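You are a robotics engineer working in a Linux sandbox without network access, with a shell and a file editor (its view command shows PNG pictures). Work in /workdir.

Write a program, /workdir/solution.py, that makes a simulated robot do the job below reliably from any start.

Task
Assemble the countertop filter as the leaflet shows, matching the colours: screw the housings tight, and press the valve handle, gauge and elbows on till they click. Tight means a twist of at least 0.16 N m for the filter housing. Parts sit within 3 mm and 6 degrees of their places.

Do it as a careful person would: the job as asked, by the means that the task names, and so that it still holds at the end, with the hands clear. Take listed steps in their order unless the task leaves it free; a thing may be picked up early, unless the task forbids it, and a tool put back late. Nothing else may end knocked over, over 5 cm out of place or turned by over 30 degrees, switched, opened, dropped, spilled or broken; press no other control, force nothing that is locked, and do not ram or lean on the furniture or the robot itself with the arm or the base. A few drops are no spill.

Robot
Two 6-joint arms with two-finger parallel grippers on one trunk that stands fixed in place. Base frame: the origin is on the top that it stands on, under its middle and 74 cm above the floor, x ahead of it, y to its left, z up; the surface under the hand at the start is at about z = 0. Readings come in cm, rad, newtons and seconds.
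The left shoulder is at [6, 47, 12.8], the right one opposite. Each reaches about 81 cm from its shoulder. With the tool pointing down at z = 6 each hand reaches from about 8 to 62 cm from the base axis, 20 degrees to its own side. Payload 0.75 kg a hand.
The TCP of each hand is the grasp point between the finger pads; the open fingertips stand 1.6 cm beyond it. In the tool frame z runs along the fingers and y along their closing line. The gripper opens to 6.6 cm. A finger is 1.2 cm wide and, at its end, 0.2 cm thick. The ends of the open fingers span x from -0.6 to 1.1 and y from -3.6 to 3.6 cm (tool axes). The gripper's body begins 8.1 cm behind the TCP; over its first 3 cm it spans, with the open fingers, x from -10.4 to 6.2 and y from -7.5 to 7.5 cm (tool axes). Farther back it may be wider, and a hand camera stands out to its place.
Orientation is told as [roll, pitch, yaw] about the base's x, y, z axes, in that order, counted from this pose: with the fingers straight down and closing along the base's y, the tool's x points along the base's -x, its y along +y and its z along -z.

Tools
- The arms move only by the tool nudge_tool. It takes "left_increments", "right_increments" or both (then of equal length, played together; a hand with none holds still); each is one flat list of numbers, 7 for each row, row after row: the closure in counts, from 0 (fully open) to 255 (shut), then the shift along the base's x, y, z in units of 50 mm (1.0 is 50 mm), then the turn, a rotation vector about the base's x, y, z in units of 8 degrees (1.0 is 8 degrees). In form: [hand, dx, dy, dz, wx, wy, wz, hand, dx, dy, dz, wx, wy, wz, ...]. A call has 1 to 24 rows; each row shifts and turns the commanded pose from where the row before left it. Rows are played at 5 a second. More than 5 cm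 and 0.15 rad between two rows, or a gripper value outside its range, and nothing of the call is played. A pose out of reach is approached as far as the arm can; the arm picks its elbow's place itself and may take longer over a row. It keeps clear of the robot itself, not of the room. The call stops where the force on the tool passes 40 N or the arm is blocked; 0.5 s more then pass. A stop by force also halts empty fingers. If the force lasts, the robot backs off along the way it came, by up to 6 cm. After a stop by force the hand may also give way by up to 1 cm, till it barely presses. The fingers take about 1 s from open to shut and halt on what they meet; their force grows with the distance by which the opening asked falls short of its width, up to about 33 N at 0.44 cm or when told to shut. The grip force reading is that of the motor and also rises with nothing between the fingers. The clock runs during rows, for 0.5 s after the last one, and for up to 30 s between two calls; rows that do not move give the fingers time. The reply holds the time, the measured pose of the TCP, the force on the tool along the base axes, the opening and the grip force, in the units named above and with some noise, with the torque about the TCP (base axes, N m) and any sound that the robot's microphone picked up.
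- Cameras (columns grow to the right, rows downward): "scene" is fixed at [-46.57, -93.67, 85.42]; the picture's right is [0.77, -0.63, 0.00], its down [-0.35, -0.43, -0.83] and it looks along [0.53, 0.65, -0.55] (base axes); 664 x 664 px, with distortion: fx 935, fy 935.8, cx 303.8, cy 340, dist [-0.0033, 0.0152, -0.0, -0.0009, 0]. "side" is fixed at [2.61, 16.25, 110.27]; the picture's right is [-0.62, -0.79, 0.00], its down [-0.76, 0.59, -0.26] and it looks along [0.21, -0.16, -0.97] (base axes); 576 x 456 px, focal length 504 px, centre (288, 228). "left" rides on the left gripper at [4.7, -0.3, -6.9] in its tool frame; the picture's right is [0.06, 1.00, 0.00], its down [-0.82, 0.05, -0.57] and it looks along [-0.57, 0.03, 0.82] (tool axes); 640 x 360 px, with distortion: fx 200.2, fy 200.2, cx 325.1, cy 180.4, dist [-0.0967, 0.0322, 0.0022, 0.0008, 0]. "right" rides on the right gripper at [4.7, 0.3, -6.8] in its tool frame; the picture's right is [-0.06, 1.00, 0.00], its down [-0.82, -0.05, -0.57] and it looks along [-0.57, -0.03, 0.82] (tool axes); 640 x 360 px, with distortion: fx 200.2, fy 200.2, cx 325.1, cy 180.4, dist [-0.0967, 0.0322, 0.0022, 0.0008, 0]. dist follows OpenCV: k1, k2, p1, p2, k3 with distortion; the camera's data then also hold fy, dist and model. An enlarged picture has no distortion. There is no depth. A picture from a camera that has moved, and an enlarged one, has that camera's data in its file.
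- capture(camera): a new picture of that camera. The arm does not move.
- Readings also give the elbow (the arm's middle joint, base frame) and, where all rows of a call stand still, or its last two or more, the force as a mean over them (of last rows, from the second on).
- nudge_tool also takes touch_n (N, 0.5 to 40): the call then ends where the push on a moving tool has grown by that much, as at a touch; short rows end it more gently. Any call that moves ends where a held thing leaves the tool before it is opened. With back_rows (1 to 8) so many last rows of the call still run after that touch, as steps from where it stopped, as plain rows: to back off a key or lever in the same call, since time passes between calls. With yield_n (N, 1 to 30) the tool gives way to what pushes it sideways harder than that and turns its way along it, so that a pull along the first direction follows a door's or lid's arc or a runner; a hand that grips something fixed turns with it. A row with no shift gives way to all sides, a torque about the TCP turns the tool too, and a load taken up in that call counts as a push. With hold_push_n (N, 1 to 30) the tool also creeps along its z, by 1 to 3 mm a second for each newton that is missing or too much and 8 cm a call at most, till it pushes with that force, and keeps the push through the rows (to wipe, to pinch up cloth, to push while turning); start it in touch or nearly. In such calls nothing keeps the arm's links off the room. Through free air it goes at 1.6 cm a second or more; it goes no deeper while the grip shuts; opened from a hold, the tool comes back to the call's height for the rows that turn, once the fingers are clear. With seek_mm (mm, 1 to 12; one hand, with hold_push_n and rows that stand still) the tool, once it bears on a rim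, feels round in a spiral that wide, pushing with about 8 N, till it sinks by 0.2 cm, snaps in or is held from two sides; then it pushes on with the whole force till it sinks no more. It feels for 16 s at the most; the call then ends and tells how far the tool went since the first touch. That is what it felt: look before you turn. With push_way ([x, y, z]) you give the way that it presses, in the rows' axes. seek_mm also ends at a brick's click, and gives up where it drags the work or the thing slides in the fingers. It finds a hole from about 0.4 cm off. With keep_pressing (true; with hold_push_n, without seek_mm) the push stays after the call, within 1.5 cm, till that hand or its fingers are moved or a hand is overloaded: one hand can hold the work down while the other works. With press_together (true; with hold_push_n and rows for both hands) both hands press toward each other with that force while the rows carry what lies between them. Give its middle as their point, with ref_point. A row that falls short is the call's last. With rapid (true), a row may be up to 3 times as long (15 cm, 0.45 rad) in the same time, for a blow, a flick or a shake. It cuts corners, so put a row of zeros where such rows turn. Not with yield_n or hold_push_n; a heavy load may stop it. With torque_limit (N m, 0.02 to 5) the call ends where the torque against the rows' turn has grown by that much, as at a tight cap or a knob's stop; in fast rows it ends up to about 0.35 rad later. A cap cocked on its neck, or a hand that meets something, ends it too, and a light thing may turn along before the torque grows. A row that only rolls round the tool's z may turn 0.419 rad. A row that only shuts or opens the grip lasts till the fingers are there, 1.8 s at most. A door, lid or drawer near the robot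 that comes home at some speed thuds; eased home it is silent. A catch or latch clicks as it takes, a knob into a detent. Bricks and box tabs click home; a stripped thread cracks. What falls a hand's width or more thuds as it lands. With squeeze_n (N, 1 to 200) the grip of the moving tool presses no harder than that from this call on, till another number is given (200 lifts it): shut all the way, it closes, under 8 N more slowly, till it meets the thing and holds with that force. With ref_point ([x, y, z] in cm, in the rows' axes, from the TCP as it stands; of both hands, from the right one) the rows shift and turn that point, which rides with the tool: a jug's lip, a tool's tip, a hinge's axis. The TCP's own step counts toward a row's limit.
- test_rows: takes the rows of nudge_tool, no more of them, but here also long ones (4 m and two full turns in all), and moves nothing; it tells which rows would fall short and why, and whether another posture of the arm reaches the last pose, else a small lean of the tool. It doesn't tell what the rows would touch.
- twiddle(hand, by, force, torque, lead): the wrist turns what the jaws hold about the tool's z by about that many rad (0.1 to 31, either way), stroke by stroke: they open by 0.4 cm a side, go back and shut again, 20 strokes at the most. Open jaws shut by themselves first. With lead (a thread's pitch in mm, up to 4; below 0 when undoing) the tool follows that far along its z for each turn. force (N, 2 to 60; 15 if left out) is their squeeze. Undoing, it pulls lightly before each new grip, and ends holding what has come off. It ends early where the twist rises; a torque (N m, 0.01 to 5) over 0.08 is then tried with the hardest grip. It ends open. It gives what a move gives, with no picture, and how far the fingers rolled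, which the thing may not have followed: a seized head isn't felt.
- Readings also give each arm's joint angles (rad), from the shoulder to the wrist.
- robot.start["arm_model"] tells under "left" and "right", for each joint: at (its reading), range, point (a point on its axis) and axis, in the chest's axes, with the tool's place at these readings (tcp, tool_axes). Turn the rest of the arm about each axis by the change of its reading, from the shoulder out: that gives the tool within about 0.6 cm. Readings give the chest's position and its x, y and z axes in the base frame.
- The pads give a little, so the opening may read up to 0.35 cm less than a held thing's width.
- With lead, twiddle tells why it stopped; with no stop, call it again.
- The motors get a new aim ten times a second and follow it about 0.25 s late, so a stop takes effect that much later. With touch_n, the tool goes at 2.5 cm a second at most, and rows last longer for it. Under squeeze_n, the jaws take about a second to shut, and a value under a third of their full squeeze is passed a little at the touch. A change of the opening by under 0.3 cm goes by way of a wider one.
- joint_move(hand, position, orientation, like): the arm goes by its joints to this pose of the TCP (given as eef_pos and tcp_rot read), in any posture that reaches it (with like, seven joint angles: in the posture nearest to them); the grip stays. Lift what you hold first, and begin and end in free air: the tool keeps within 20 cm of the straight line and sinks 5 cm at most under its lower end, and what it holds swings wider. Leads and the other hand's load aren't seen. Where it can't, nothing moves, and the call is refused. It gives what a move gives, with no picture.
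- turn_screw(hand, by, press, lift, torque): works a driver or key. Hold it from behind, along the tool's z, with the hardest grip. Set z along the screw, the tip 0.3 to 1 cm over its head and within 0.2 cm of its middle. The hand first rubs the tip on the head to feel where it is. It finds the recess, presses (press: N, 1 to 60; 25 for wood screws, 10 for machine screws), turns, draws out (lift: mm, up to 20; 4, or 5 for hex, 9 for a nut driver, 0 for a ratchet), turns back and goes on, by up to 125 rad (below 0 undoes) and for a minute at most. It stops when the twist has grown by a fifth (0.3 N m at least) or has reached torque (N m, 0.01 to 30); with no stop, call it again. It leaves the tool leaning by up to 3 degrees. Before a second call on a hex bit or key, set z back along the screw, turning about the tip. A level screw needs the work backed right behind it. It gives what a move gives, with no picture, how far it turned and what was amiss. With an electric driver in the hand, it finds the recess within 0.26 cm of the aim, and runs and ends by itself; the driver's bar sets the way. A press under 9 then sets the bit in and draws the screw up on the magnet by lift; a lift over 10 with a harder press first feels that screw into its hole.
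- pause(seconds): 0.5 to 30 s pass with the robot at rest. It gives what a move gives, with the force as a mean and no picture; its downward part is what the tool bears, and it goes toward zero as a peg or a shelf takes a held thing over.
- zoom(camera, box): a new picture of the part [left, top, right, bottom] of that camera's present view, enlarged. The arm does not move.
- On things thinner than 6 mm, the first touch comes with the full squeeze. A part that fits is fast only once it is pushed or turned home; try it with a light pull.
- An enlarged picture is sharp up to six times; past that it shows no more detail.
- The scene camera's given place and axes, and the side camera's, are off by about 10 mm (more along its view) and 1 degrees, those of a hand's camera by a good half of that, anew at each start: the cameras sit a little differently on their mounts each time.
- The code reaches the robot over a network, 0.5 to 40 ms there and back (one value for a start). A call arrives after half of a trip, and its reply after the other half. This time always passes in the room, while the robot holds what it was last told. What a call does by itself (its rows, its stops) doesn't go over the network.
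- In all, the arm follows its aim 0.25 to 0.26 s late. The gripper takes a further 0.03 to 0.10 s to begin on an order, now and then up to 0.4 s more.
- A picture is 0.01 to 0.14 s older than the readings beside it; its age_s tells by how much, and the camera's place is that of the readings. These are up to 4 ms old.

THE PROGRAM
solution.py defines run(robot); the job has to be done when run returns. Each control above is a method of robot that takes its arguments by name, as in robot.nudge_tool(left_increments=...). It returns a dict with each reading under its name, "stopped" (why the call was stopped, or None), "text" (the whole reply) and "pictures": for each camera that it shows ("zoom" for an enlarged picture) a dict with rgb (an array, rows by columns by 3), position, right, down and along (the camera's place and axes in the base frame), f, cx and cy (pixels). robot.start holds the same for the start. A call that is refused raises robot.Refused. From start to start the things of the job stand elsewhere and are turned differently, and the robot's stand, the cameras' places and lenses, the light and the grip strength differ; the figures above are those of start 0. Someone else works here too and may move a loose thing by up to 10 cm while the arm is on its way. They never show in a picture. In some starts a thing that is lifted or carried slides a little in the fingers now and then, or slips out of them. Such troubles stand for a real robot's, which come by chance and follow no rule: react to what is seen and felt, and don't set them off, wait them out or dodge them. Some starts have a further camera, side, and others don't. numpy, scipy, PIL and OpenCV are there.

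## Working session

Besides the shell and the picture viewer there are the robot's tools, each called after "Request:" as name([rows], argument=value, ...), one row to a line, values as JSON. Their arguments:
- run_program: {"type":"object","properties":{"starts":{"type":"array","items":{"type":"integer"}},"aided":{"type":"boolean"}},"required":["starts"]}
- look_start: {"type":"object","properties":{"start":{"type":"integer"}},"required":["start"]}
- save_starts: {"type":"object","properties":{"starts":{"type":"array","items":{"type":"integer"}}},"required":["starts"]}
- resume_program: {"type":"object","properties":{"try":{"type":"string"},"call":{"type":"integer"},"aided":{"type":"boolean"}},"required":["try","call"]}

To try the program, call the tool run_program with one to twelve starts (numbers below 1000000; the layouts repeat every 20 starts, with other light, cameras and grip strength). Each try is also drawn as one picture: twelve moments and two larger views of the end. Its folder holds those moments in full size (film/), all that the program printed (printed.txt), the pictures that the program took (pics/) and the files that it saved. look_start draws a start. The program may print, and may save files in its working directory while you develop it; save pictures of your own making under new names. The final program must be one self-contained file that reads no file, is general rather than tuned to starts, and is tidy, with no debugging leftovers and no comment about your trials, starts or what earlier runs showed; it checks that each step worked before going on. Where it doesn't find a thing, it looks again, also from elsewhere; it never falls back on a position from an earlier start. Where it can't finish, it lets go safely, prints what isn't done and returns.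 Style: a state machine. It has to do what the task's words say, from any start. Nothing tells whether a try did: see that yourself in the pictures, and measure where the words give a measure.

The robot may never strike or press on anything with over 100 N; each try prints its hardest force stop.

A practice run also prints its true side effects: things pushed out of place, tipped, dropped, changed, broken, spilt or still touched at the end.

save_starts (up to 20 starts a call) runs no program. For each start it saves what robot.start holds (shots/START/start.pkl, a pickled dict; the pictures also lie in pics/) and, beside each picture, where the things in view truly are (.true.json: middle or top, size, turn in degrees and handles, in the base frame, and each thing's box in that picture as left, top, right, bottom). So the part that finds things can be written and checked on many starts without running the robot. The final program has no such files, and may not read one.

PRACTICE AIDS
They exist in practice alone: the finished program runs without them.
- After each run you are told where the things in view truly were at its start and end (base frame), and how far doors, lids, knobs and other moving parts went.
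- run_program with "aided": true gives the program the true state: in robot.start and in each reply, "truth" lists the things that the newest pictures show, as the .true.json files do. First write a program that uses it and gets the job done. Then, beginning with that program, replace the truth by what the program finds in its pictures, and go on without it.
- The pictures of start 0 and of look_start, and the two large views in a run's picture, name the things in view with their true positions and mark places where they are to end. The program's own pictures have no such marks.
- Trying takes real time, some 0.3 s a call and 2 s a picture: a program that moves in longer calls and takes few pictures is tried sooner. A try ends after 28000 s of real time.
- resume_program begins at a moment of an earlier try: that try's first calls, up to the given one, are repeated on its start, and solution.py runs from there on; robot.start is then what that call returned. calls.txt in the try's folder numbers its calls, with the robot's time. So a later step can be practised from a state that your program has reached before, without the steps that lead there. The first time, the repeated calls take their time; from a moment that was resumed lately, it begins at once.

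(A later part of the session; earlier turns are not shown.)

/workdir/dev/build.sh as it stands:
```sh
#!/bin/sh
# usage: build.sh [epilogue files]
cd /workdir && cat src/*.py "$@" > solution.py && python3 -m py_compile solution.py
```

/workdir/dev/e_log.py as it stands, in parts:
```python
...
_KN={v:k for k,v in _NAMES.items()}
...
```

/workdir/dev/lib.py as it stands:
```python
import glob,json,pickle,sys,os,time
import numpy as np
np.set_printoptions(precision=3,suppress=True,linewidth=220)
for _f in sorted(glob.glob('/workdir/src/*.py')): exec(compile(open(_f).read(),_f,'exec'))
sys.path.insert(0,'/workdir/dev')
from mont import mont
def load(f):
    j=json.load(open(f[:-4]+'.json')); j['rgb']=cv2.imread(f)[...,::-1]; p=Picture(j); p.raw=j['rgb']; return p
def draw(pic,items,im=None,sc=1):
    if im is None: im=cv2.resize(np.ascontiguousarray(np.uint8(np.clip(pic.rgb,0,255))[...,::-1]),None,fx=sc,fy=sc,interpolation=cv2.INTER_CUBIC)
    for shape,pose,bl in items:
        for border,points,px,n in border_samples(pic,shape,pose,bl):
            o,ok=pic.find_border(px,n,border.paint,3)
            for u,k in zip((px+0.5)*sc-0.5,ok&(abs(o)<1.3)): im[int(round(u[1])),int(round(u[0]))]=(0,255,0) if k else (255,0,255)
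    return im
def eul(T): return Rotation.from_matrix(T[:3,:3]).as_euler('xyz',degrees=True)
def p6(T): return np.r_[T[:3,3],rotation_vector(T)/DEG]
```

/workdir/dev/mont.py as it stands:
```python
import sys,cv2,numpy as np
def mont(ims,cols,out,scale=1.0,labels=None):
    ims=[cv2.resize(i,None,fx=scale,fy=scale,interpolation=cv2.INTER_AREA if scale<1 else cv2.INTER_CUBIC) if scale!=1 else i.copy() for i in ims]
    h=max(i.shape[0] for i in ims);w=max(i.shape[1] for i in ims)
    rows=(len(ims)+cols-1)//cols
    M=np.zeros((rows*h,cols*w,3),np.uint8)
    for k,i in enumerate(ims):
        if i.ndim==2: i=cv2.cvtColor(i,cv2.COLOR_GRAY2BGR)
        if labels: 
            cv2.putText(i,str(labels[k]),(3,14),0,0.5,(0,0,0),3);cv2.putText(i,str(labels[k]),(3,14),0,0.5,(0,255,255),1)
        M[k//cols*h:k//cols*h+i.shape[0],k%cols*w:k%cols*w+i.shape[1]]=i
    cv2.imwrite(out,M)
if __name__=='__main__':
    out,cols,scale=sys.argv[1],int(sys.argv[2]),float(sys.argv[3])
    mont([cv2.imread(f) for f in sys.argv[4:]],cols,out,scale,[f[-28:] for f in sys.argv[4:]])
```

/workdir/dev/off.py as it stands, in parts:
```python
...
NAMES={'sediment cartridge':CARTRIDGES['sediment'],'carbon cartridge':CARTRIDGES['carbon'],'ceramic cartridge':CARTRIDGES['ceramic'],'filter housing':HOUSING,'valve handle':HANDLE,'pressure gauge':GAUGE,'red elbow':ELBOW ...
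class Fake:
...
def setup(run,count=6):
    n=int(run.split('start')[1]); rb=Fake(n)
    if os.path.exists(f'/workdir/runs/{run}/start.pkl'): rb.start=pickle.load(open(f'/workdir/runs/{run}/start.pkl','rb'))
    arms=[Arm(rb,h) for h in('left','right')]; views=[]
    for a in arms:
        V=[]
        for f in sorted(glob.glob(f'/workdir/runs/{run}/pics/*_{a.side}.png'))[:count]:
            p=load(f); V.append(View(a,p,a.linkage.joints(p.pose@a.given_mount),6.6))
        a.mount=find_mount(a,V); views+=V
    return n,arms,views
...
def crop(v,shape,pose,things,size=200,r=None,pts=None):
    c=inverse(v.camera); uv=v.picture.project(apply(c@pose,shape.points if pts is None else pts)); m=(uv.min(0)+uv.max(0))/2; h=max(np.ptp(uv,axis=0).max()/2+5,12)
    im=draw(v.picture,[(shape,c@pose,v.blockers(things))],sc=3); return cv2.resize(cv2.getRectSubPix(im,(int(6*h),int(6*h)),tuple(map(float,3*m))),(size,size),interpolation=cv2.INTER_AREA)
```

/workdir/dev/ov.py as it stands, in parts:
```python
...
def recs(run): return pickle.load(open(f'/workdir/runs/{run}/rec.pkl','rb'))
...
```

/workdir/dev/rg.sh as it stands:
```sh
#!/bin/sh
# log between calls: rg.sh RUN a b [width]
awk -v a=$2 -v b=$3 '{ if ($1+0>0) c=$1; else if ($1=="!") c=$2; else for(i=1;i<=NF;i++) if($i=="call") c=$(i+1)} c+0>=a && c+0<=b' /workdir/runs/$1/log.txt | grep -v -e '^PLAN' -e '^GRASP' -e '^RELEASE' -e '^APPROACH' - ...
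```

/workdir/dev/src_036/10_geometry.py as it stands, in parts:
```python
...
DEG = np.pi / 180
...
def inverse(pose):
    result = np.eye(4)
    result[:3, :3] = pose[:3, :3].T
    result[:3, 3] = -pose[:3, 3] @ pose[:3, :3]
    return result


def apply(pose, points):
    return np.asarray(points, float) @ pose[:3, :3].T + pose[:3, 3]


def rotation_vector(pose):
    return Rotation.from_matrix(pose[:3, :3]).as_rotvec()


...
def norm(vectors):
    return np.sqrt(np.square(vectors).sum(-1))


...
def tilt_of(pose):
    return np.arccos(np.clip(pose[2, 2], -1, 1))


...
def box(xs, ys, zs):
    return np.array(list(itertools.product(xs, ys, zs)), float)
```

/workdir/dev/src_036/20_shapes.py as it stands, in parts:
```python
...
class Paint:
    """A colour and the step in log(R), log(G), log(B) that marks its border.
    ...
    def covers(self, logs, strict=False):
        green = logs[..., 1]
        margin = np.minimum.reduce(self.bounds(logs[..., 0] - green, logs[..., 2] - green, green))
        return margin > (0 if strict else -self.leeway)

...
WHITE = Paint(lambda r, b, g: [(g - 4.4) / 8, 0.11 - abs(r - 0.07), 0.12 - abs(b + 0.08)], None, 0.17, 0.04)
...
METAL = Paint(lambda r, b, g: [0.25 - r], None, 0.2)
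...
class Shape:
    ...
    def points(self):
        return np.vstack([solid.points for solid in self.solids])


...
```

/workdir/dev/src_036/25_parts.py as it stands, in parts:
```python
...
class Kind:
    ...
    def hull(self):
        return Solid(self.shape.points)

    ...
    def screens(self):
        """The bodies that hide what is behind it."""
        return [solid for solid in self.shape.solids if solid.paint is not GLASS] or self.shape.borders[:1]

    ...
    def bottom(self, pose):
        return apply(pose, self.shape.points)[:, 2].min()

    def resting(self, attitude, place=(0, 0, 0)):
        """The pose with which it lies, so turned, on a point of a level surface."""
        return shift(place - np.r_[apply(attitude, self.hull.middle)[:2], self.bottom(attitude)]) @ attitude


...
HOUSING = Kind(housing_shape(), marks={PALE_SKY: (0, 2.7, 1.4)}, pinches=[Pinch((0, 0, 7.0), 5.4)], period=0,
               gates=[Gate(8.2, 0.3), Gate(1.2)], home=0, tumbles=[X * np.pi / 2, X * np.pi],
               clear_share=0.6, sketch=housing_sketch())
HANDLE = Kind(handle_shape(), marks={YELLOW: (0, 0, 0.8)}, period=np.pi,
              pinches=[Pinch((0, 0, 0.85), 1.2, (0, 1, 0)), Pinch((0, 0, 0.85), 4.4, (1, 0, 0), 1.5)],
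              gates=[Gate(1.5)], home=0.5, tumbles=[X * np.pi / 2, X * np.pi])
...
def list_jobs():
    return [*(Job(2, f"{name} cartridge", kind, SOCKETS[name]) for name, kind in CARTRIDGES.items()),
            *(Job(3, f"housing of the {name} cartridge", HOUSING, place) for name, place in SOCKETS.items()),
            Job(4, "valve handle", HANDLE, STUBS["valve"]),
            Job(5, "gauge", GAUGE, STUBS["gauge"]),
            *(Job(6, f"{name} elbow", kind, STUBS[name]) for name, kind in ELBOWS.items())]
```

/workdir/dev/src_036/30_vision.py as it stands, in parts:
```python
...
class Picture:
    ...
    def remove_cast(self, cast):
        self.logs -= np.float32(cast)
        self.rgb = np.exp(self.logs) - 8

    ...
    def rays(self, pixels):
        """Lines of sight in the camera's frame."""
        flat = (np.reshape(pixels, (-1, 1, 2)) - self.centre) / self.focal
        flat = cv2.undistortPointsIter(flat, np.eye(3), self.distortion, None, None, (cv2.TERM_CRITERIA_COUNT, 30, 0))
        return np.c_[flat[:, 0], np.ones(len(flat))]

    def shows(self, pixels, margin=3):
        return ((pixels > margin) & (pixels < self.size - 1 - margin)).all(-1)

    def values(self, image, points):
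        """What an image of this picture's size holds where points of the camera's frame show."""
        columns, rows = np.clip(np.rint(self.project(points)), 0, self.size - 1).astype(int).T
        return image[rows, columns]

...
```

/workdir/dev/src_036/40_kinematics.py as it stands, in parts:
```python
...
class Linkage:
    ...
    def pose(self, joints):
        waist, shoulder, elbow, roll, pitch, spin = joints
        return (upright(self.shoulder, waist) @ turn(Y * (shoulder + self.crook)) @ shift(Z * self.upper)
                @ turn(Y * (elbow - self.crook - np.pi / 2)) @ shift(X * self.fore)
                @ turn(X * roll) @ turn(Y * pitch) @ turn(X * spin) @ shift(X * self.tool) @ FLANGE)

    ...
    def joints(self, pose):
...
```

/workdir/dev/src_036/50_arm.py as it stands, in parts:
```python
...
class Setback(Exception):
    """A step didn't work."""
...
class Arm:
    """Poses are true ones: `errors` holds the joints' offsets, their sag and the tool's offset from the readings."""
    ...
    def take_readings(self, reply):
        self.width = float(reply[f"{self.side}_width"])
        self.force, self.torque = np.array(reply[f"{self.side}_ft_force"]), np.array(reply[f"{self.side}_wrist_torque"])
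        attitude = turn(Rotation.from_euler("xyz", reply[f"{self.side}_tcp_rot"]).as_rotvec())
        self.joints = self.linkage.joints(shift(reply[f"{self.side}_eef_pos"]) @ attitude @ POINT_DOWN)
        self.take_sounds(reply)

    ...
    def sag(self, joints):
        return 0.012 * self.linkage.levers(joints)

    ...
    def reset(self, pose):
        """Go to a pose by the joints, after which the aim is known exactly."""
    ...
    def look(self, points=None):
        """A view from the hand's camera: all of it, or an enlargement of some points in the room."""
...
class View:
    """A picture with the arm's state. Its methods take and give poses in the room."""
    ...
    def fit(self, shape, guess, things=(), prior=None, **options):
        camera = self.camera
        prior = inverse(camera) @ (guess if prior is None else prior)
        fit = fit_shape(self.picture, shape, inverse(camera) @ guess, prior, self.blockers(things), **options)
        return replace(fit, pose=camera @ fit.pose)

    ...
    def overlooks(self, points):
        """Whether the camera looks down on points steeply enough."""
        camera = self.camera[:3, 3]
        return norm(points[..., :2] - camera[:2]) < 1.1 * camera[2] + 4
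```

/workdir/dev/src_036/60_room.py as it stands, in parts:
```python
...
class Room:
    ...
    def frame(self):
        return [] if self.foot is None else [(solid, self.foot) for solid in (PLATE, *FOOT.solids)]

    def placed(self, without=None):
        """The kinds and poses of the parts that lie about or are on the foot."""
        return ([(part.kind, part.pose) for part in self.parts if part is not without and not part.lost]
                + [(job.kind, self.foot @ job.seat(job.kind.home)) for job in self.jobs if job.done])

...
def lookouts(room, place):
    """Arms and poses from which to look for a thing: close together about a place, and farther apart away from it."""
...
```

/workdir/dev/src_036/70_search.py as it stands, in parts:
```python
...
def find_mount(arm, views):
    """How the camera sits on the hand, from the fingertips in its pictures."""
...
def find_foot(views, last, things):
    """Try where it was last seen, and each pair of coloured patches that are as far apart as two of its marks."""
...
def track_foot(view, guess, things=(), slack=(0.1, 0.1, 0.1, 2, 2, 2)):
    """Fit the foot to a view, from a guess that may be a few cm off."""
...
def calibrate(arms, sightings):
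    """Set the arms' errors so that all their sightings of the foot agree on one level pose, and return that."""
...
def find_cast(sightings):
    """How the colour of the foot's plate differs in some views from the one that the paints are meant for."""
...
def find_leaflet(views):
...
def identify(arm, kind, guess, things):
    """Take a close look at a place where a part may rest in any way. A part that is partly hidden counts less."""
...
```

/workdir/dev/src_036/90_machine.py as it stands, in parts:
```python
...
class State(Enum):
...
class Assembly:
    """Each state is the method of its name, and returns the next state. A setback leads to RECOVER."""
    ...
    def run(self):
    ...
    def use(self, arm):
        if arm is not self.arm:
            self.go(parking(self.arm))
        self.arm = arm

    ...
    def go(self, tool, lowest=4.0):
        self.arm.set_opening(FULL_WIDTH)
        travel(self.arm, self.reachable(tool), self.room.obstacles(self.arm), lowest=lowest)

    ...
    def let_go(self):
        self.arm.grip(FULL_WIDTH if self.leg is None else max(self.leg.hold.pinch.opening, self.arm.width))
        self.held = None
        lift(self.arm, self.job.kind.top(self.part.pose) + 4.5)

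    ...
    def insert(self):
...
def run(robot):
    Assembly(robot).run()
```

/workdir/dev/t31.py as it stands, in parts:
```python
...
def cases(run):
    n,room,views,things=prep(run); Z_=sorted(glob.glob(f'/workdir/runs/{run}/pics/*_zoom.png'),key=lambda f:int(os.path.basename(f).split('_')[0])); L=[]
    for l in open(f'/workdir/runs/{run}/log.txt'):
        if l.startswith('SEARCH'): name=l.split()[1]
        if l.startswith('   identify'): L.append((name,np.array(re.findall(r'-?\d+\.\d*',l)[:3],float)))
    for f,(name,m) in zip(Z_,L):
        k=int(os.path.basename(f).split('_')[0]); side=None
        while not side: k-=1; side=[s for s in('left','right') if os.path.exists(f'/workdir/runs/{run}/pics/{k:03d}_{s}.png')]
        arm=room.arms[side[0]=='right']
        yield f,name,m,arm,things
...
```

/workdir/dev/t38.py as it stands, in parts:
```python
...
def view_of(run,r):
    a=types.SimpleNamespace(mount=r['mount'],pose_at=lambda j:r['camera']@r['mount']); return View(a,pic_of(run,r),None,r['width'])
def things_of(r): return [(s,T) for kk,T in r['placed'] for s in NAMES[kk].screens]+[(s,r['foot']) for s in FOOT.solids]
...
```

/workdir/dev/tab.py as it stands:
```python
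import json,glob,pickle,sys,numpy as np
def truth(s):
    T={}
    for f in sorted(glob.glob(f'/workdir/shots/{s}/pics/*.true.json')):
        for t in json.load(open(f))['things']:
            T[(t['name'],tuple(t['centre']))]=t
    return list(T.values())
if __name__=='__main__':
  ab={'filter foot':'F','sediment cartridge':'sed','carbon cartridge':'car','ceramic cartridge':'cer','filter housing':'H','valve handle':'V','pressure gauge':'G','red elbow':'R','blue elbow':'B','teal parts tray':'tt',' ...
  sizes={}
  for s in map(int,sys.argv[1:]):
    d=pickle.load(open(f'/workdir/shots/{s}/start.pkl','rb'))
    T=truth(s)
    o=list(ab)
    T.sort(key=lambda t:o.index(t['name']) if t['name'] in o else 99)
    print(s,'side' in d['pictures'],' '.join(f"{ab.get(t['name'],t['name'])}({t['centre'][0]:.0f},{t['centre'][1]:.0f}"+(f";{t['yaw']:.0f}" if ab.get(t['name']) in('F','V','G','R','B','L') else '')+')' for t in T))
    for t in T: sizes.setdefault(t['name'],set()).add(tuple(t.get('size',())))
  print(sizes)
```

View /workdir/v/a.png

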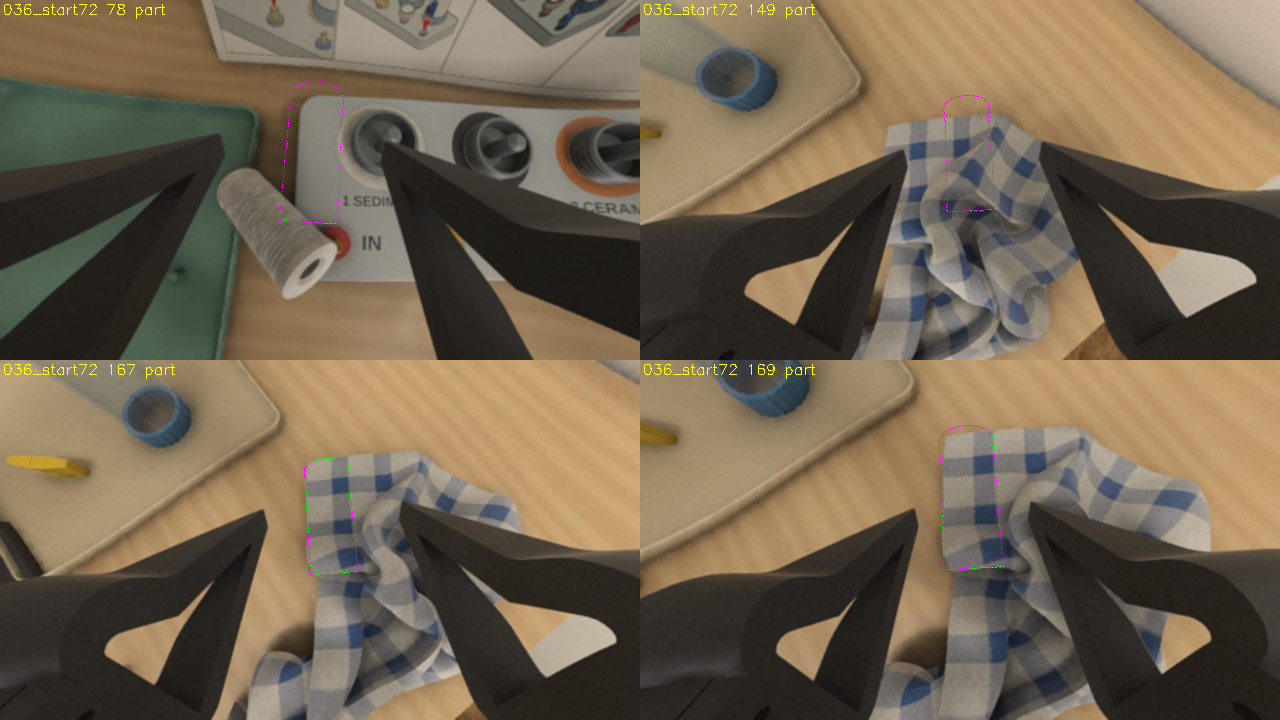

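```bash
cd /workdir/dev; ./rg.sh 036_start72 37 80 110 | grep -v -e '^ foot' -e SURVEY | head -14;  ./rg.sh 036_start27 115 190 110 | grep -e plan -e ' part' -e 'sh 0.[5-9]'; ./rg.sh 036_start49 382 440 110 | grep -e plan -e ' part' -e 'sh 0.[5-9]';  ./rg.sh 036_start56 541 610 130 | grep -e plan -e ' part' -e 'sh 0.[5-9]' -e foot; cd ..; for r in 036_start27 036_start49 036_start22 036_start56 037_start101 037_start102; do echo $r $(ls runs/$r/pics | grep zoom.png | sed 's/_zoom.png//' | head -70); done
```

```text
 37 held w 3.49 dev [-0.04 -0.39 0.01][-0.4 0.8 -1.] sh 0.85
 DROP [38.6 8.23 14.55]
sediment cartridge, aim: dropped
SEARCH sediment cartridge call 42
 identify [34.61 7.14 2.24] -> [34.93 7.07 2.54] tilt 90 sh 0.43 15s
 identify [38.86 5.06 4.84] -> [38.73 5.88 5.15] tilt 90 sh 0.57 16s
 identify [48.96 -7.28 4.36] -> [50.57 -6.81 4.31] tilt 0 sh 0.35 8s
 identify [34.78 7.38 2.07] -> [34.58 7.07 2.31] tilt 90 sh 0.43 9s
 identify [37.6 4.51 4.81] -> [37.49 4.52 5.02] tilt 90 sh 0.46 20s
 identify [47.43 -9.08 4.29] -> [45.39 -9.87 1.98] tilt 90 sh 0.25 14s
 identify [37.95 -0.5 4.82] -> [38.24 -0.27 4.75] tilt 90 sh 0.38 31s
 identify [43.64 -4.12 7.1] -> [41.79 -1.7 4.79] tilt 90 sh 0.43 17s
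 identify [39.09 5.69 4.74] -> [39.09 5.71 4.83] tilt 90 sh 0.30 30s
 identify [42.14 2.91 4.72] -> [41.08 1.85 7.] tilt 0 sh 0.20 23s
 115 held w 3.51 dev [-0.06 -0.01 -0.11][0.3 -0.1 0.6] sh 0.93
 identify [36.22 11.27 2.18] -> [36.11 11.33 2.83] tilt 90 sh 0.53 29s
 identify [37.37 -9.1 4.21] -> [37.64 -9.53 3.82] tilt 1 sh 0.52 7s
 identify [36.85 12.87 1.99] -> [37.19 13.42 1.58] tilt 90 sh 0.52 29s
 identify [27.64 -8.57 4.18] -> [27.92 -8.87 3.91] tilt 0 sh 0.50 5s
 plan right w 3.5 lean -52 eff 15.5=8.7+6.8 from [36.8 15.4 2.8] to [12. -18. 0.]
 154 part [36.8 15.37 2.83] tilt[-9.7 -56.5] yaw 80.2 sh 0.47 miss [3.64 -0.36 4.52] Fz 1
carbon cartridge, approach: the part isn't where it was
 identify [31.03 -7.8 4.22] -> [31.17 -8.23 3.85] tilt 1 sh 0.52 4s
 identify [36.19 11.25 2.21] -> [36.1 11.32 2.81] tilt 90 sh 0.53 18s
 identify [30.57 2. 7.03] -> [29.71 1.73 7.02] tilt 0 sh 0.50 18s
 plan right w 3.5 lean -52 eff 15.5=8.7+6.8 from [36.8 15.4 2.8] to [12. -18. 0.]
carbon cartridge, plan: no hand can bring the part to its seat
 384 held w 1.17 dev [-0.1 0. 0.43][0.1 0.6 -1.7] sh 0.78
 identify [50.11 -11.13 0.81] -> [50.42 -10.92 0.65] tilt 90 sh 0.96 12s
 plan right w 1.2 lean 0 eff 7.8=0.4+0.0 from [46.6 -36.6 0.3] to [22. 2. 0.]
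valve handle, plan: no hand can bring the part to its seat
 plan right w 1.2 lean 5 eff 9.1=1.7+0.1 from [50.2 -10.9 0.2] to [22. 2. 0.]
 430 part [50.23 -10.92 0.16] tilt[-0. -0.] yaw 21.5 sh 0.45 miss [0.49 0.15 4.63] Fz 2
valve handle, approach: the part isn't where it was
 identify [50.46 -11. 0.67] -> [50.44 -10.93 0.51] tilt 90 sh 0.97 12s
 plan right w 1.2 lean 5 eff 9.1=1.7+0.1 from [50.2 -10.9 0.2] to [22. 2. 0.]
valve handle, plan: no hand can bring the part to its seat
 identify [50.36 -11.01 0.62] -> [50.41 -10.93 0.52] tilt 90 sh 0.97 11s
 plan right w 1.2 lean 5 eff 9.1=1.7+0.1 from [50.2 -10.9 0.2] to [22. 2. 0.]
valve handle, plan: no hand can bring the part to its seat
 543 held w 1.6 dev [-0.03 -0. -0.07][0. -0.2 0.8] sh 0.81
 identify [18.03 11.67 1.05] -> [18.84 10.66 1.18] tilt 90 sh 0.88 13s
 plan left w 1.7 lean 0 eff 5.9=0.1+0.1 from [15.8 11.8 0.1] to [11.7 3.4 0.]
blue elbow, plan: no hand can bring the part to its seat
 foot [33.87 -6.74 3.] tilt[0. 0.] yaw 0.8 leaflet [51.69 3.6] spots 674 [-1.4 0.6 -0.6 2.1 -1.5 -3.] [-0.5 0.2 -0.3 -0.1 1.9 1.6]
blue elbow, survey: the foot doesn't show
 foot [34.05 -6.74 3.] tilt[0. 0.] yaw 0.6 leaflet [52.15 3.07] spots 751 [0.4 0.4 -0.6 0.9 -1.4 -1.] [-0.7 -0. -0.1 -0.1 1.6 1.4]
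 identify [18.6 10.7 1.73] -> [19.19 10.85 0.83] tilt 90 sh 0.96 15s
 plan left w 1.7 lean 0 eff 5.9=0.1+0.1 from [15.8 11.8 0.1] to [11.7 3.4 0.]
blue elbow, plan: no hand can bring the part to its seat
 identify [18.91 11.59 1.85] -> [19.23 10.85 0.82] tilt 90 sh 0.97 8s
 plan left w 1.7 lean 0 eff 5.9=0.1+0.1 from [15.8 11.8 0.1] to [11.7 3.4 0.]
blue elbow, plan: no hand can bring the part to its seat
 foot [34.08 -6.7 3.] tilt[0. 0.] yaw 0.7 leaflet [52.15 3.07] spots 751 [0.4 0.4 -0.6 0.9 -1.4 -1.] [-0.7 -0. -0.1 -0.1 1.6 1.4]
blue elbow, survey: the foot doesn't show to both hands
036_start27 057 101 148 149 151 154 155 157 160 161 166 167 168 172 177 180 182 192 193 197 198 199 202 206 207 208 212 213 217 219 220 224 225 255 256 257 260 261 262 266 267 268 272 273 280 281 284 285 286 291 295 298 322 323 327 328 358 359 360 363 364 365 369 371 380 381 382 385 386 387
036_start49 038 058 259 419 437 440 444 445 450 482 488 520 525
036_start22 055 078 155 181 556 586 592 622 627 655
036_start56 039 044 061 082 107 449 469 583 601 654 659
037_start101 039 417 418 419 422 423 425 434 435 436 471 474 485 487 488 491 494 495 496 503 515 516 519 520 521 524 525 539 540 543 544 545 548 549 583 584 593 594 595 611 612 613 647 652 657 658 666 667 670 671 676 677 678 700
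037_start102 304 427 428 432 464 465 468 471 474 478 479 480 539 540 542 545 548 549 550 553 557 558 559 568 569 572 573 577 578 579 582 583 615 618 619 622 625 627 628 631 632 643 646 647 651 652 655 666 667 670 673 674 678 679 680 702
```

```bash
cd /workdir; cat > dev/pv.py <<'E'
import sys,glob,cv2,numpy as np
sys.path.insert(0,'/workdir/dev')
from mont import mont
ims=[]; W=426
for a in sys.argv[1:]:
    if 'start' in a: run=a
    elif a[0]=='w': W=int(a[1:])
    else:
        F={int(f.split('/')[-1].split('_')[0]):f for f in glob.glob(f'/workdir/runs/{run}/pics/*.png')}
        for k in ([k for k in sorted(F) if int(a.split('-')[0])<=k<=int(a.split('-')[1])] if '-' in a else [min(F,key=lambda k:abs(k-int(a)))]):
            im=cv2.resize(cv2.imread(F[k]),(W,W*9//16),interpolation=cv2.INTER_AREA); cv2.putText(im,f'{run[9:]} {k}',(2,14),0,.5,(0,255,255)); ims.append(im)
mont(ims,1280//W,'/workdir/v/a.png')
E
python3 dev/pv.py 036_start27 148 036_start49 437 036_start22 556 036_start56 601 037_start101 434 438 440 037_start102 464 482
```

```text
(no output)
```

View /workdir/v/a.png

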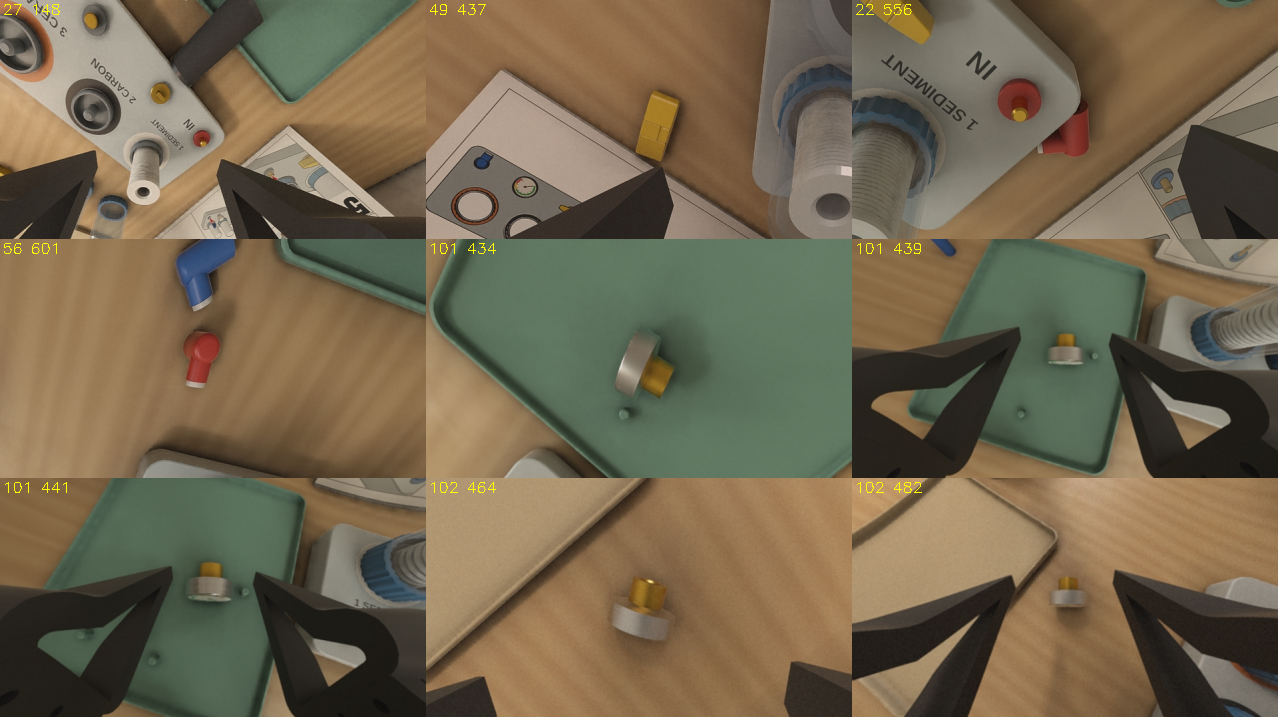

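```bash
cd /workdir/dev; cat t32.py; cat > zl.py <<'E'
from off import *
import types
@lru_cache(None)
def rig(run):
    n=int(run.split('start')[1]); rb=Fake(0); f=f'/workdir/runs/{run}/start.pkl'
    rb.start=pickle.load(open(f if os.path.exists(f) else f'/workdir/shots/{n}/start.pkl','rb'))
    arms=[Arm(rb,h) for h in('left','right')]; room=Room(arms,list_jobs()); c=f'/tmp/rig_{run}.pkl'
    if not os.path.exists(c):
        views=[]
        for a in arms:
            V=[View(a,p,a.linkage.joints(p.pose@a.given_mount),6.6) for p in map(load,sorted(glob.glob(f'/workdir/runs/{run}/pics/0??_{a.side}.png'))[1:7])]; a.mount=find_mount(a,V); views+=V
        F=find_foot(views,None,[]); S=[(v,track_foot(v,F)) for v in views]; S=[s for s in S if s[1].share>0.55 and s[1].shown>80]
        foot=calibrate(arms,S)
        pickle.dump((foot,find_leaflet(views),[(a.errors,a.mount,find_cast([s for s in S if s[0].arm is a])) for a in arms]),open(c,'wb'))
    room.foot,room.leaflet,A=pickle.load(open(c,'rb'))
    for a,x in zip(arms,A): a.errors,a.mount,a.cast=x
    return room
def vw(run,n,width=6.6):
    room=rig(run); F={int(f.split('/')[-1].split('_')[0]):f for f in glob.glob(f'/workdir/runs/{run}/pics/*.png')}; n=min(F,key=lambda k:abs(k-n))
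    side=F[max(k for k in F if k<=n and 'zoom' not in F[k])][:-4].split('_')[-1]; a=room.arms[side=='right']
    p=load(F[n]); p.remove_cast(a.cast); return View(a,p,a.linkage.joints(p.pose@a.given_mount),width)
def fake(v): return types.SimpleNamespace(look=lambda *a:v)
def centre(v,h=1.5):
    c=v.camera; r=c[:3,:3]@v.picture.rays(v.picture.size/2)[0]; return c[:3,3]+r*(h-c[2,3])/r[2]
def label(im,t): cv2.putText(im,t,(2,14),0,.5,(0,255,255)); return im
E
cat > t50.py <<'E'
from zl import *
ims=[]
for a in sys.argv[1:]:
    if 'start' in a: run=a
    elif not a[0].isdigit(): k=[v for n,v in NAMES.items() if a in n][0]
    else:
        v=vw(run,int(a)); r=rig(run); th=r.screens()+r.frame(); t=time.time()
        f=identify(fake(v),k,k.resting(np.eye(4),centre(v)*[1,1,0]+Z*.2),th)
        ims.append(label(crop(v,k.shape,f.pose,th,320),f'{a} sh {f.share:.2f} tilt {tilt_of(f.pose)/DEG:.0f} z {k.bottom(f.pose):.1f} {time.time()-t:.0f}s'))
mont(ims,4,'/workdir/v/a.png')
E
python3 pv.py w213 037_start101 417 418 419 422 423 425 434 435 436 471 474 485 503 515 539 583 593 611 647 657 666 676 700 037_start102 427 428 432 464 465 468 478 539 568 615 643 666 702
```

```text
from t31 import *
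ims=[];lab=[]
for a in sys.argv[1:]:
    if 'start' in a: run=a; C={int(os.path.basename(c[0]).split('_')[0]):c for c in cases(run)}; continue
    f,name,m,arm,things=C[min(C,key=lambda k:abs(k-int(a)))]
    p=load(f); p.remove_cast(arm.cast); kind=KJ[name]
    v=View(arm,p,arm.linkage.joints(p.pose@arm.given_mount),6.6); arm.look=lambda *a:v
    fit=identify(arm,kind,kind.resting(np.eye(4),[*m[:2],0.2]),things)
    c=inverse(v.camera); uv=p.project(apply(c@fit.pose,kind.shape.points)); mm=(uv.min(0)+uv.max(0))/2; h=np.ptp(uv,axis=0).max()+20; sc=300/h
    ims.append(cv2.getRectSubPix(draw(p,[(kind.shape,c@fit.pose,v.blockers(things))],sc=sc),(300,300),tuple(map(float,sc*mm)))); lab.append(f'{a} t{tilt_of(fit.pose)/DEG:.0f} {fit.share:.2f} {fit.shown:.0f} z{kind.bottom(fit.pose):.1f}')
print(*lab,sep='; '); mont(ims,4,'/workdir/v/a.png',labels=lab)
```

View /workdir/v/a.png

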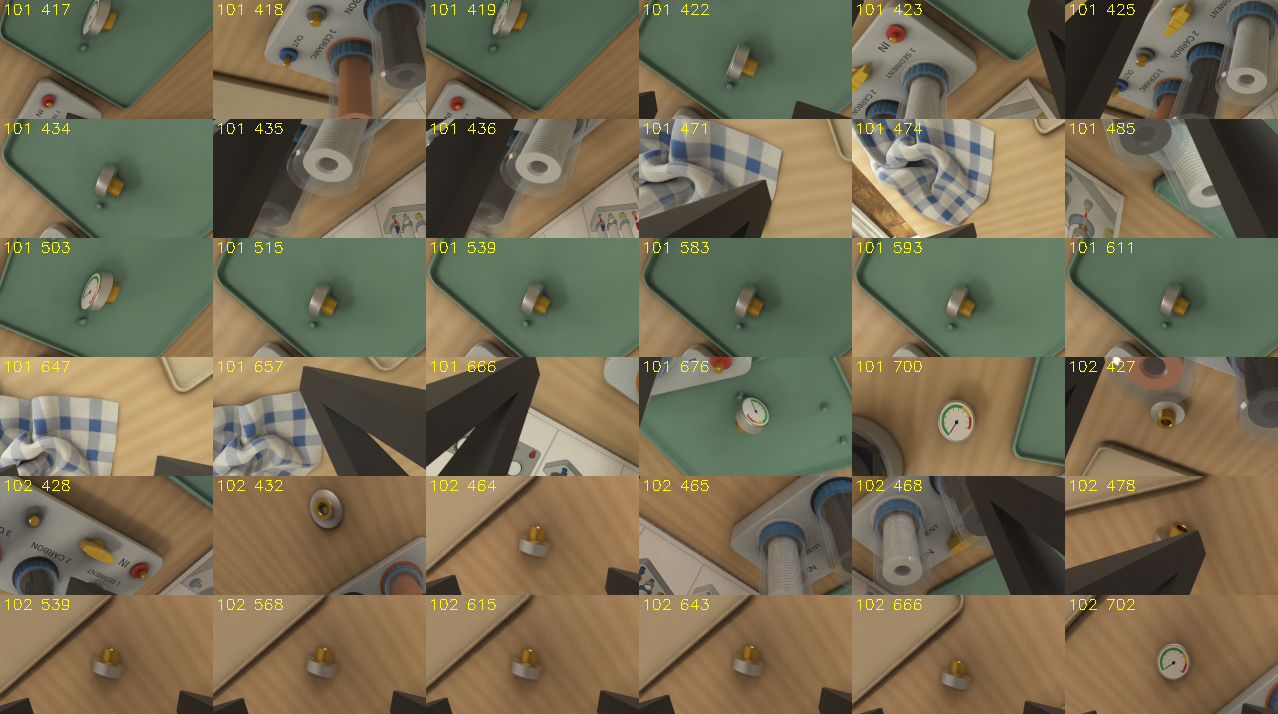

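```bash
cd /workdir/dev; python3 t50.py gauge 037_start101 422 434 503 676 037_start102 427 432 464 539
```

```text
(no output)
```

View /workdir/v/a.png

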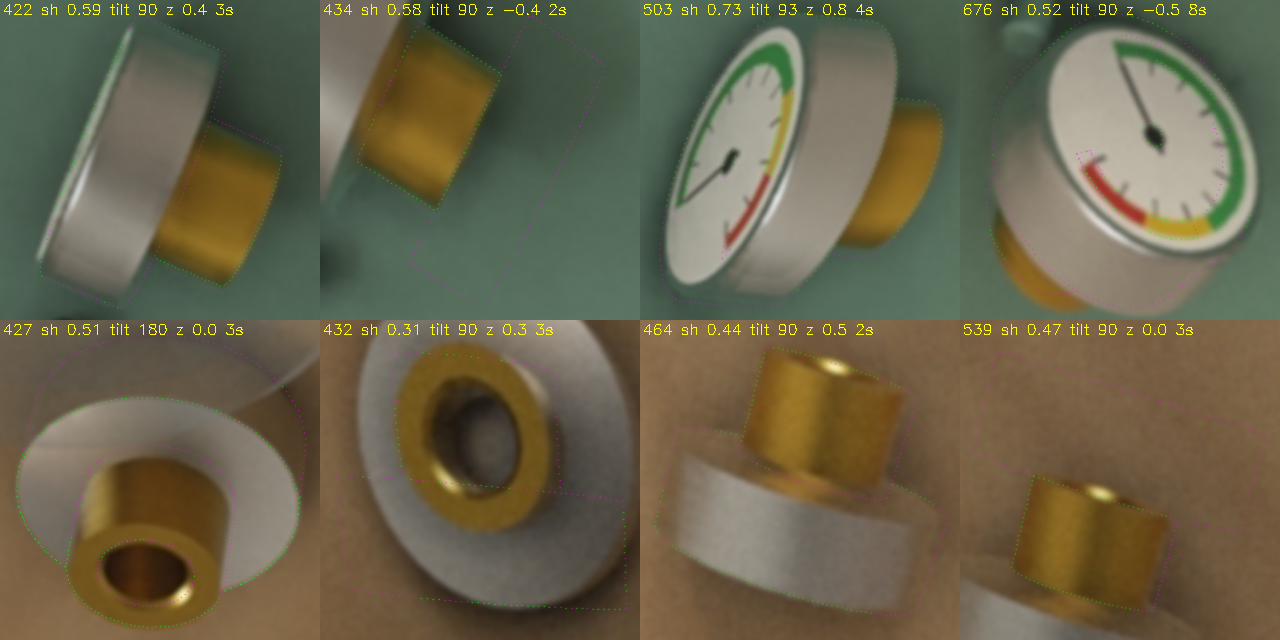

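```bash
cd /workdir/dev; cat t31.py; python3 - <<'E'
import pickle
R=pickle.load(open('/workdir/runs/036_start72/rec.pkl','rb'))
print([t for t in R[8]['truth'] if 'sediment' in t['name']])
E
grep -c identify ../runs/0[23]*/log.txt | awk -F: '$2>0{s+=$2; n++} END{print n,s}'; grep -h identify ../runs/0[23]*/log.txt | awk '{print substr($(NF-1),1,3)}' | sort | uniq -c
```

```text
from ov import *
import re
KJ={'valve':HANDLE,'gauge':GAUGE,'red':ELBOWS['red'],'blue':ELBOWS['blue'],'housing':HOUSING,**CARTRIDGES}
def cases(run):
    n,room,views,things=prep(run); Z_=sorted(glob.glob(f'/workdir/runs/{run}/pics/*_zoom.png'),key=lambda f:int(os.path.basename(f).split('_')[0])); L=[]
    for l in open(f'/workdir/runs/{run}/log.txt'):
        if l.startswith('SEARCH'): name=l.split()[1]
        if l.startswith('   identify'): L.append((name,np.array(re.findall(r'-?\d+\.\d*',l)[:3],float)))
    for f,(name,m) in zip(Z_,L):
        k=int(os.path.basename(f).split('_')[0]); side=None
        while not side: k-=1; side=[s for s in('left','right') if os.path.exists(f'/workdir/runs/{run}/pics/{k:03d}_{s}.png')]
        arm=room.arms[side[0]=='right']
        yield f,name,m,arm,things
if __name__=='__main__':
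  ims=[]; seen=[]; lab=[]
  for run in sys.argv[3:]:
    for f,name,m,arm,things in cases(run):
        if name not in sys.argv[1] or sum(norm(m-o)<2.5 for r,o in seen if r==run)>=int(sys.argv[2]): continue
        p=load(f); p.remove_cast(arm.cast); kind=KJ[name]
        if kind is GAUGE and YELLOW.covers(p.logs,strict=True)[60:-60,160:-160].sum()<30: continue
        seen.append((run,m))
        v=View(arm,p,arm.linkage.joints(p.pose@arm.given_mount),6.6); arm.look=lambda *a:v
        t=time.time(); fit=identify(arm,kind,kind.resting(np.eye(4),[*m[:2],3.0 if m[2]>3.7 and kind.hull.radius<4 else 0.2]),things)
        ims.append(crop(v,kind.shape,fit.pose,things,200) if fit.share else np.zeros((200,200,3),np.uint8)); lab.append(f'{run[-2:]} {os.path.basename(f)[:3]} t{tilt_of(fit.pose)/DEG:.0f} {fit.share:.2f} {fit.shown:.0f}')
  print(*lab,sep='; '); mont(ims,6,'/workdir/v/a.png',labels=lab)
[{'name': 'sediment cartridge', 'centre': [34.2, 7.9, 4.2], 'size': [3.6, 3.6, 8.2], 'yaw': -168.0, 'tilt': 61, 'foot_top_z': [0.1, 8.3]}]
40 870
    166 0.0
    104 0.1
     96 0.2
     94 0.3
    130 0.4
     90 0.5
     24 0.6
     19 0.7
     33 0.8
    114 0.9
```

```bash
cd /workdir/dev; cat > t51.py <<'E'
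from t38 import *
STEEL=Paint(lambda r,b,g:[0.16-abs(r-0.08),0.17-abs(b+0.07)],None,0.2)
def core(s):
    rnd=np.random.default_rng(0); P=s.points[rnd.integers(len(s.points),size=(2,60))]; w=rnd.random((60,1)); return s.middle+0.7*(w*P[0]+(1-w)*P[1]-s.middle)
D=collections.defaultdict(list)
for run in [os.path.basename(d) for p in sys.argv[1:] for d in sorted(glob.glob('/workdir/runs/'+p))]:
    last=None
    for r in recs(run):
        first=r['what']=='part' and last!='part'; last=r['what']
        if not first or 'hous' in r['kind']: continue
        v=view_of(run,r); k=NAMES[r['kind']]; T=r['part']
        if v.fit(k.shape,T,things_of(r),reach=0).share<0.6: continue
        for i,s in enumerate(k.shape.solids):
            p=STEEL if s.paint is METAL else s.paint or WHITE; pts=apply(T,core(s))
            ok=v.shows(pts,things_of(r)+[(o,T) for o in k.shape.solids if (o.paint and o.paint.bounds)!=(s.paint and s.paint.bounds)])
            if ok.sum()>10: L=v.values(v.picture.logs,pts[ok]); D[r['kind'],i].append([replace(p,leeway=l).covers(L).mean() for l in(0,0.04,0.08)])
for k,v in sorted(D.items()): print(k,len(v),*np.percentile(v,[0,10,50],axis=0).T.round(2))
E
python3 t51.py '035*' '036*'
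```

```text
('blue elbow', 0) 51 [0.9  0.95 1.  ] [0.9  0.95 1.  ] [0.9  0.98 1.  ]
('blue elbow', 1) 51 [0.97 1.   1.  ] [0.98 1.   1.  ] [1. 1. 1.]
('blue elbow', 2) 44 [0.82 0.92 1.  ] [0.91 1.   1.  ] [1. 1. 1.]
('carbon cartridge', 0) 27 [0.93 1.   1.  ] [1. 1. 1.] [1. 1. 1.]
('carbon cartridge', 1) 27 [0.95 0.95 1.  ] [0.97 0.99 1.  ] [0.98 1.   1.  ]
('carbon cartridge', 2) 27 [0.92 0.93 0.97] [0.98 0.98 1.  ] [1. 1. 1.]
('ceramic cartridge', 0) 47 [0.87 1.   1.  ] [0.87 1.   1.  ] [0.87 1.   1.  ]
('ceramic cartridge', 1) 47 [0.72 0.85 0.93] [0.77 0.88 0.95] [0.78 0.89 0.95]
('ceramic cartridge', 2) 47 [0.68 0.85 0.88] [0.84 0.88 0.9 ] [0.88 0.89 0.92]
('pressure gauge', 0) 44 [0.63 0.63 0.68] [0.63 0.65 0.7 ] [0.65 0.65 0.73]
('pressure gauge', 1) 2 [0.63 0.67 0.82] [0.63 0.67 0.82] [0.67 0.7  0.83]
('red elbow', 0) 51 [0.92 0.98 1.  ] [0.97 1.   1.  ] [0.98 1.   1.  ]
('red elbow', 1) 51 [0.74 0.98 1.  ] [0.76 1.   1.  ] [0.91 1.   1.  ]
('red elbow', 2) 48 [0.17 0.5  0.83] [0.31 0.74 1.  ] [0.31 0.83 1.  ]
('sediment cartridge', 0) 32 [0.67 0.8  1.  ] [0.72 0.84 1.  ] [0.72 0.88 1.  ]
('sediment cartridge', 1) 33 [0.65 0.72 0.93] [0.7  0.77 0.97] [0.72 0.78 1.  ]
('sediment cartridge', 2) 33 [0.78 0.78 0.82] [0.82 0.83 0.88] [0.83 0.9  0.95]
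('valve handle', 0) 38 [0.9 1.  1. ] [0.98 1.   1.  ] [0.98 1.   1.  ]
```

```bash
cd /workdir/dev; cat > e_data.py <<'E'

# ---- dev: drop every part once and photograph it ----
_carry=Assembly.carry; _play=Arm.play; _D=dict(rng=None,on=False,out=[])
def _carry2(s,pose):
    if _D['rng'] is None: _D['rng']=np.random.default_rng(int(abs(s.room.foot[0,3])*1e4))
    _D['on']=True
    try: return _carry(s,pose)
    finally: _D['on']=False
def _play2(a,aims,**k):
    if _D['on']:
        _D['on']=False; n=int(_D['rng'].uniform(.2,.9)*len(aims))+1
        for i in range(0,n,20):
            if n-i>20: _play(a,aims[i:i+20]); continue
            rows=[]; b=aims[i:n+3]
            for j,(before,after) in enumerate(itertools.pairwise(map(a.linkage.pose,[a.aim,*b]))):
                rows+=[255.*(i+j<n-2),*(after.round(2)-before.round(2))[:3,3]/5,*rotation_vector(after@inverse(before))/(8*DEG)]
            a.closure=0.; a.take_readings(a.robot.nudge_tool(**{f'{a.side}_increments':[float(v) for v in rows]}))
        a.aim,a.adrift=a.joints-a.sag(a.joints),True; raise Setback('dropped')
    return _play(a,aims,**k)
Assembly.carry=_carry2; Arm.play=_play2
_pi=Picture.__init__
def _pinit(s,d): _pi(s,d); s.data=d
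Picture.__init__=_pinit
def _rec(s):
    r=s.room; k=s.job.kind; place=s.arm.pose[:3,3]
    s.arm.reset(s.arm.pose); s.let_go(); r.parts.remove(s.part); r.jobs.remove(s.job); got=0
    known=_D.setdefault('known',[])
    def mine(): return [t for t in s.arm.robot.truth if t['name']==_KN[k] and all(norm(np.subtract(t['centre'],c)[:2])>2.5 for c in known+[p.pose[:3,3] for p in r.parts if p.kind is k and not p.lost])]
    t=None
    for arm,pose in lookouts(r,place)[:7]:
        s.use(arm)
        with suppress(Blocked):
            s.go(pose,lowest=15); v=arm.look()
            for t in mine()[:1]:
                m=np.array(t['centre'])
                if not (v.overlooks(m) and v.shows(m[None],r.screens())[0]): continue
                m=m+_D['rng'].normal(0,.6,3); z=arm.look(m+box(*[(-k.hull.radius-1,k.hull.radius+1)]*2,(-2,2))); got+=1
                _D['out'].append(dict(kind=_KN[k],truth=t,m=m,views=[(x.picture.data,x.camera) for x in(v,z)],cast=arm.cast,mount=arm.mount,foot=r.foot,leaflet=r.leaflet,shoulders=[a.linkage.shoulder for a in r.arms],placed=[(_KN[kk],p) for kk,p in r.placed()]))
        if got==2: break
    print('   landed',t and (t['centre'],t.get('tilt'),t['foot_top_z']),'from',place,got)
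    if t and k is HOUSING: known.append(t['centre'])
    if k is HANDLE: known.clear()
    _pickle.dump(_D['out'],open('data.pkl','wb'))
    for p in r.parts: p.sought=True
    for j in list(r.jobs):
        if any(p.lost and p.kind is j.kind for p in r.parts): r.jobs.remove(j); r.parts.remove([p for p in r.parts if p.lost and p.kind is j.kind][0])
    return State.CHOOSE
Assembly.recover=_rec
E
./build.sh dev/e_log.py dev/e_data.py
```

```text
(no output)
```

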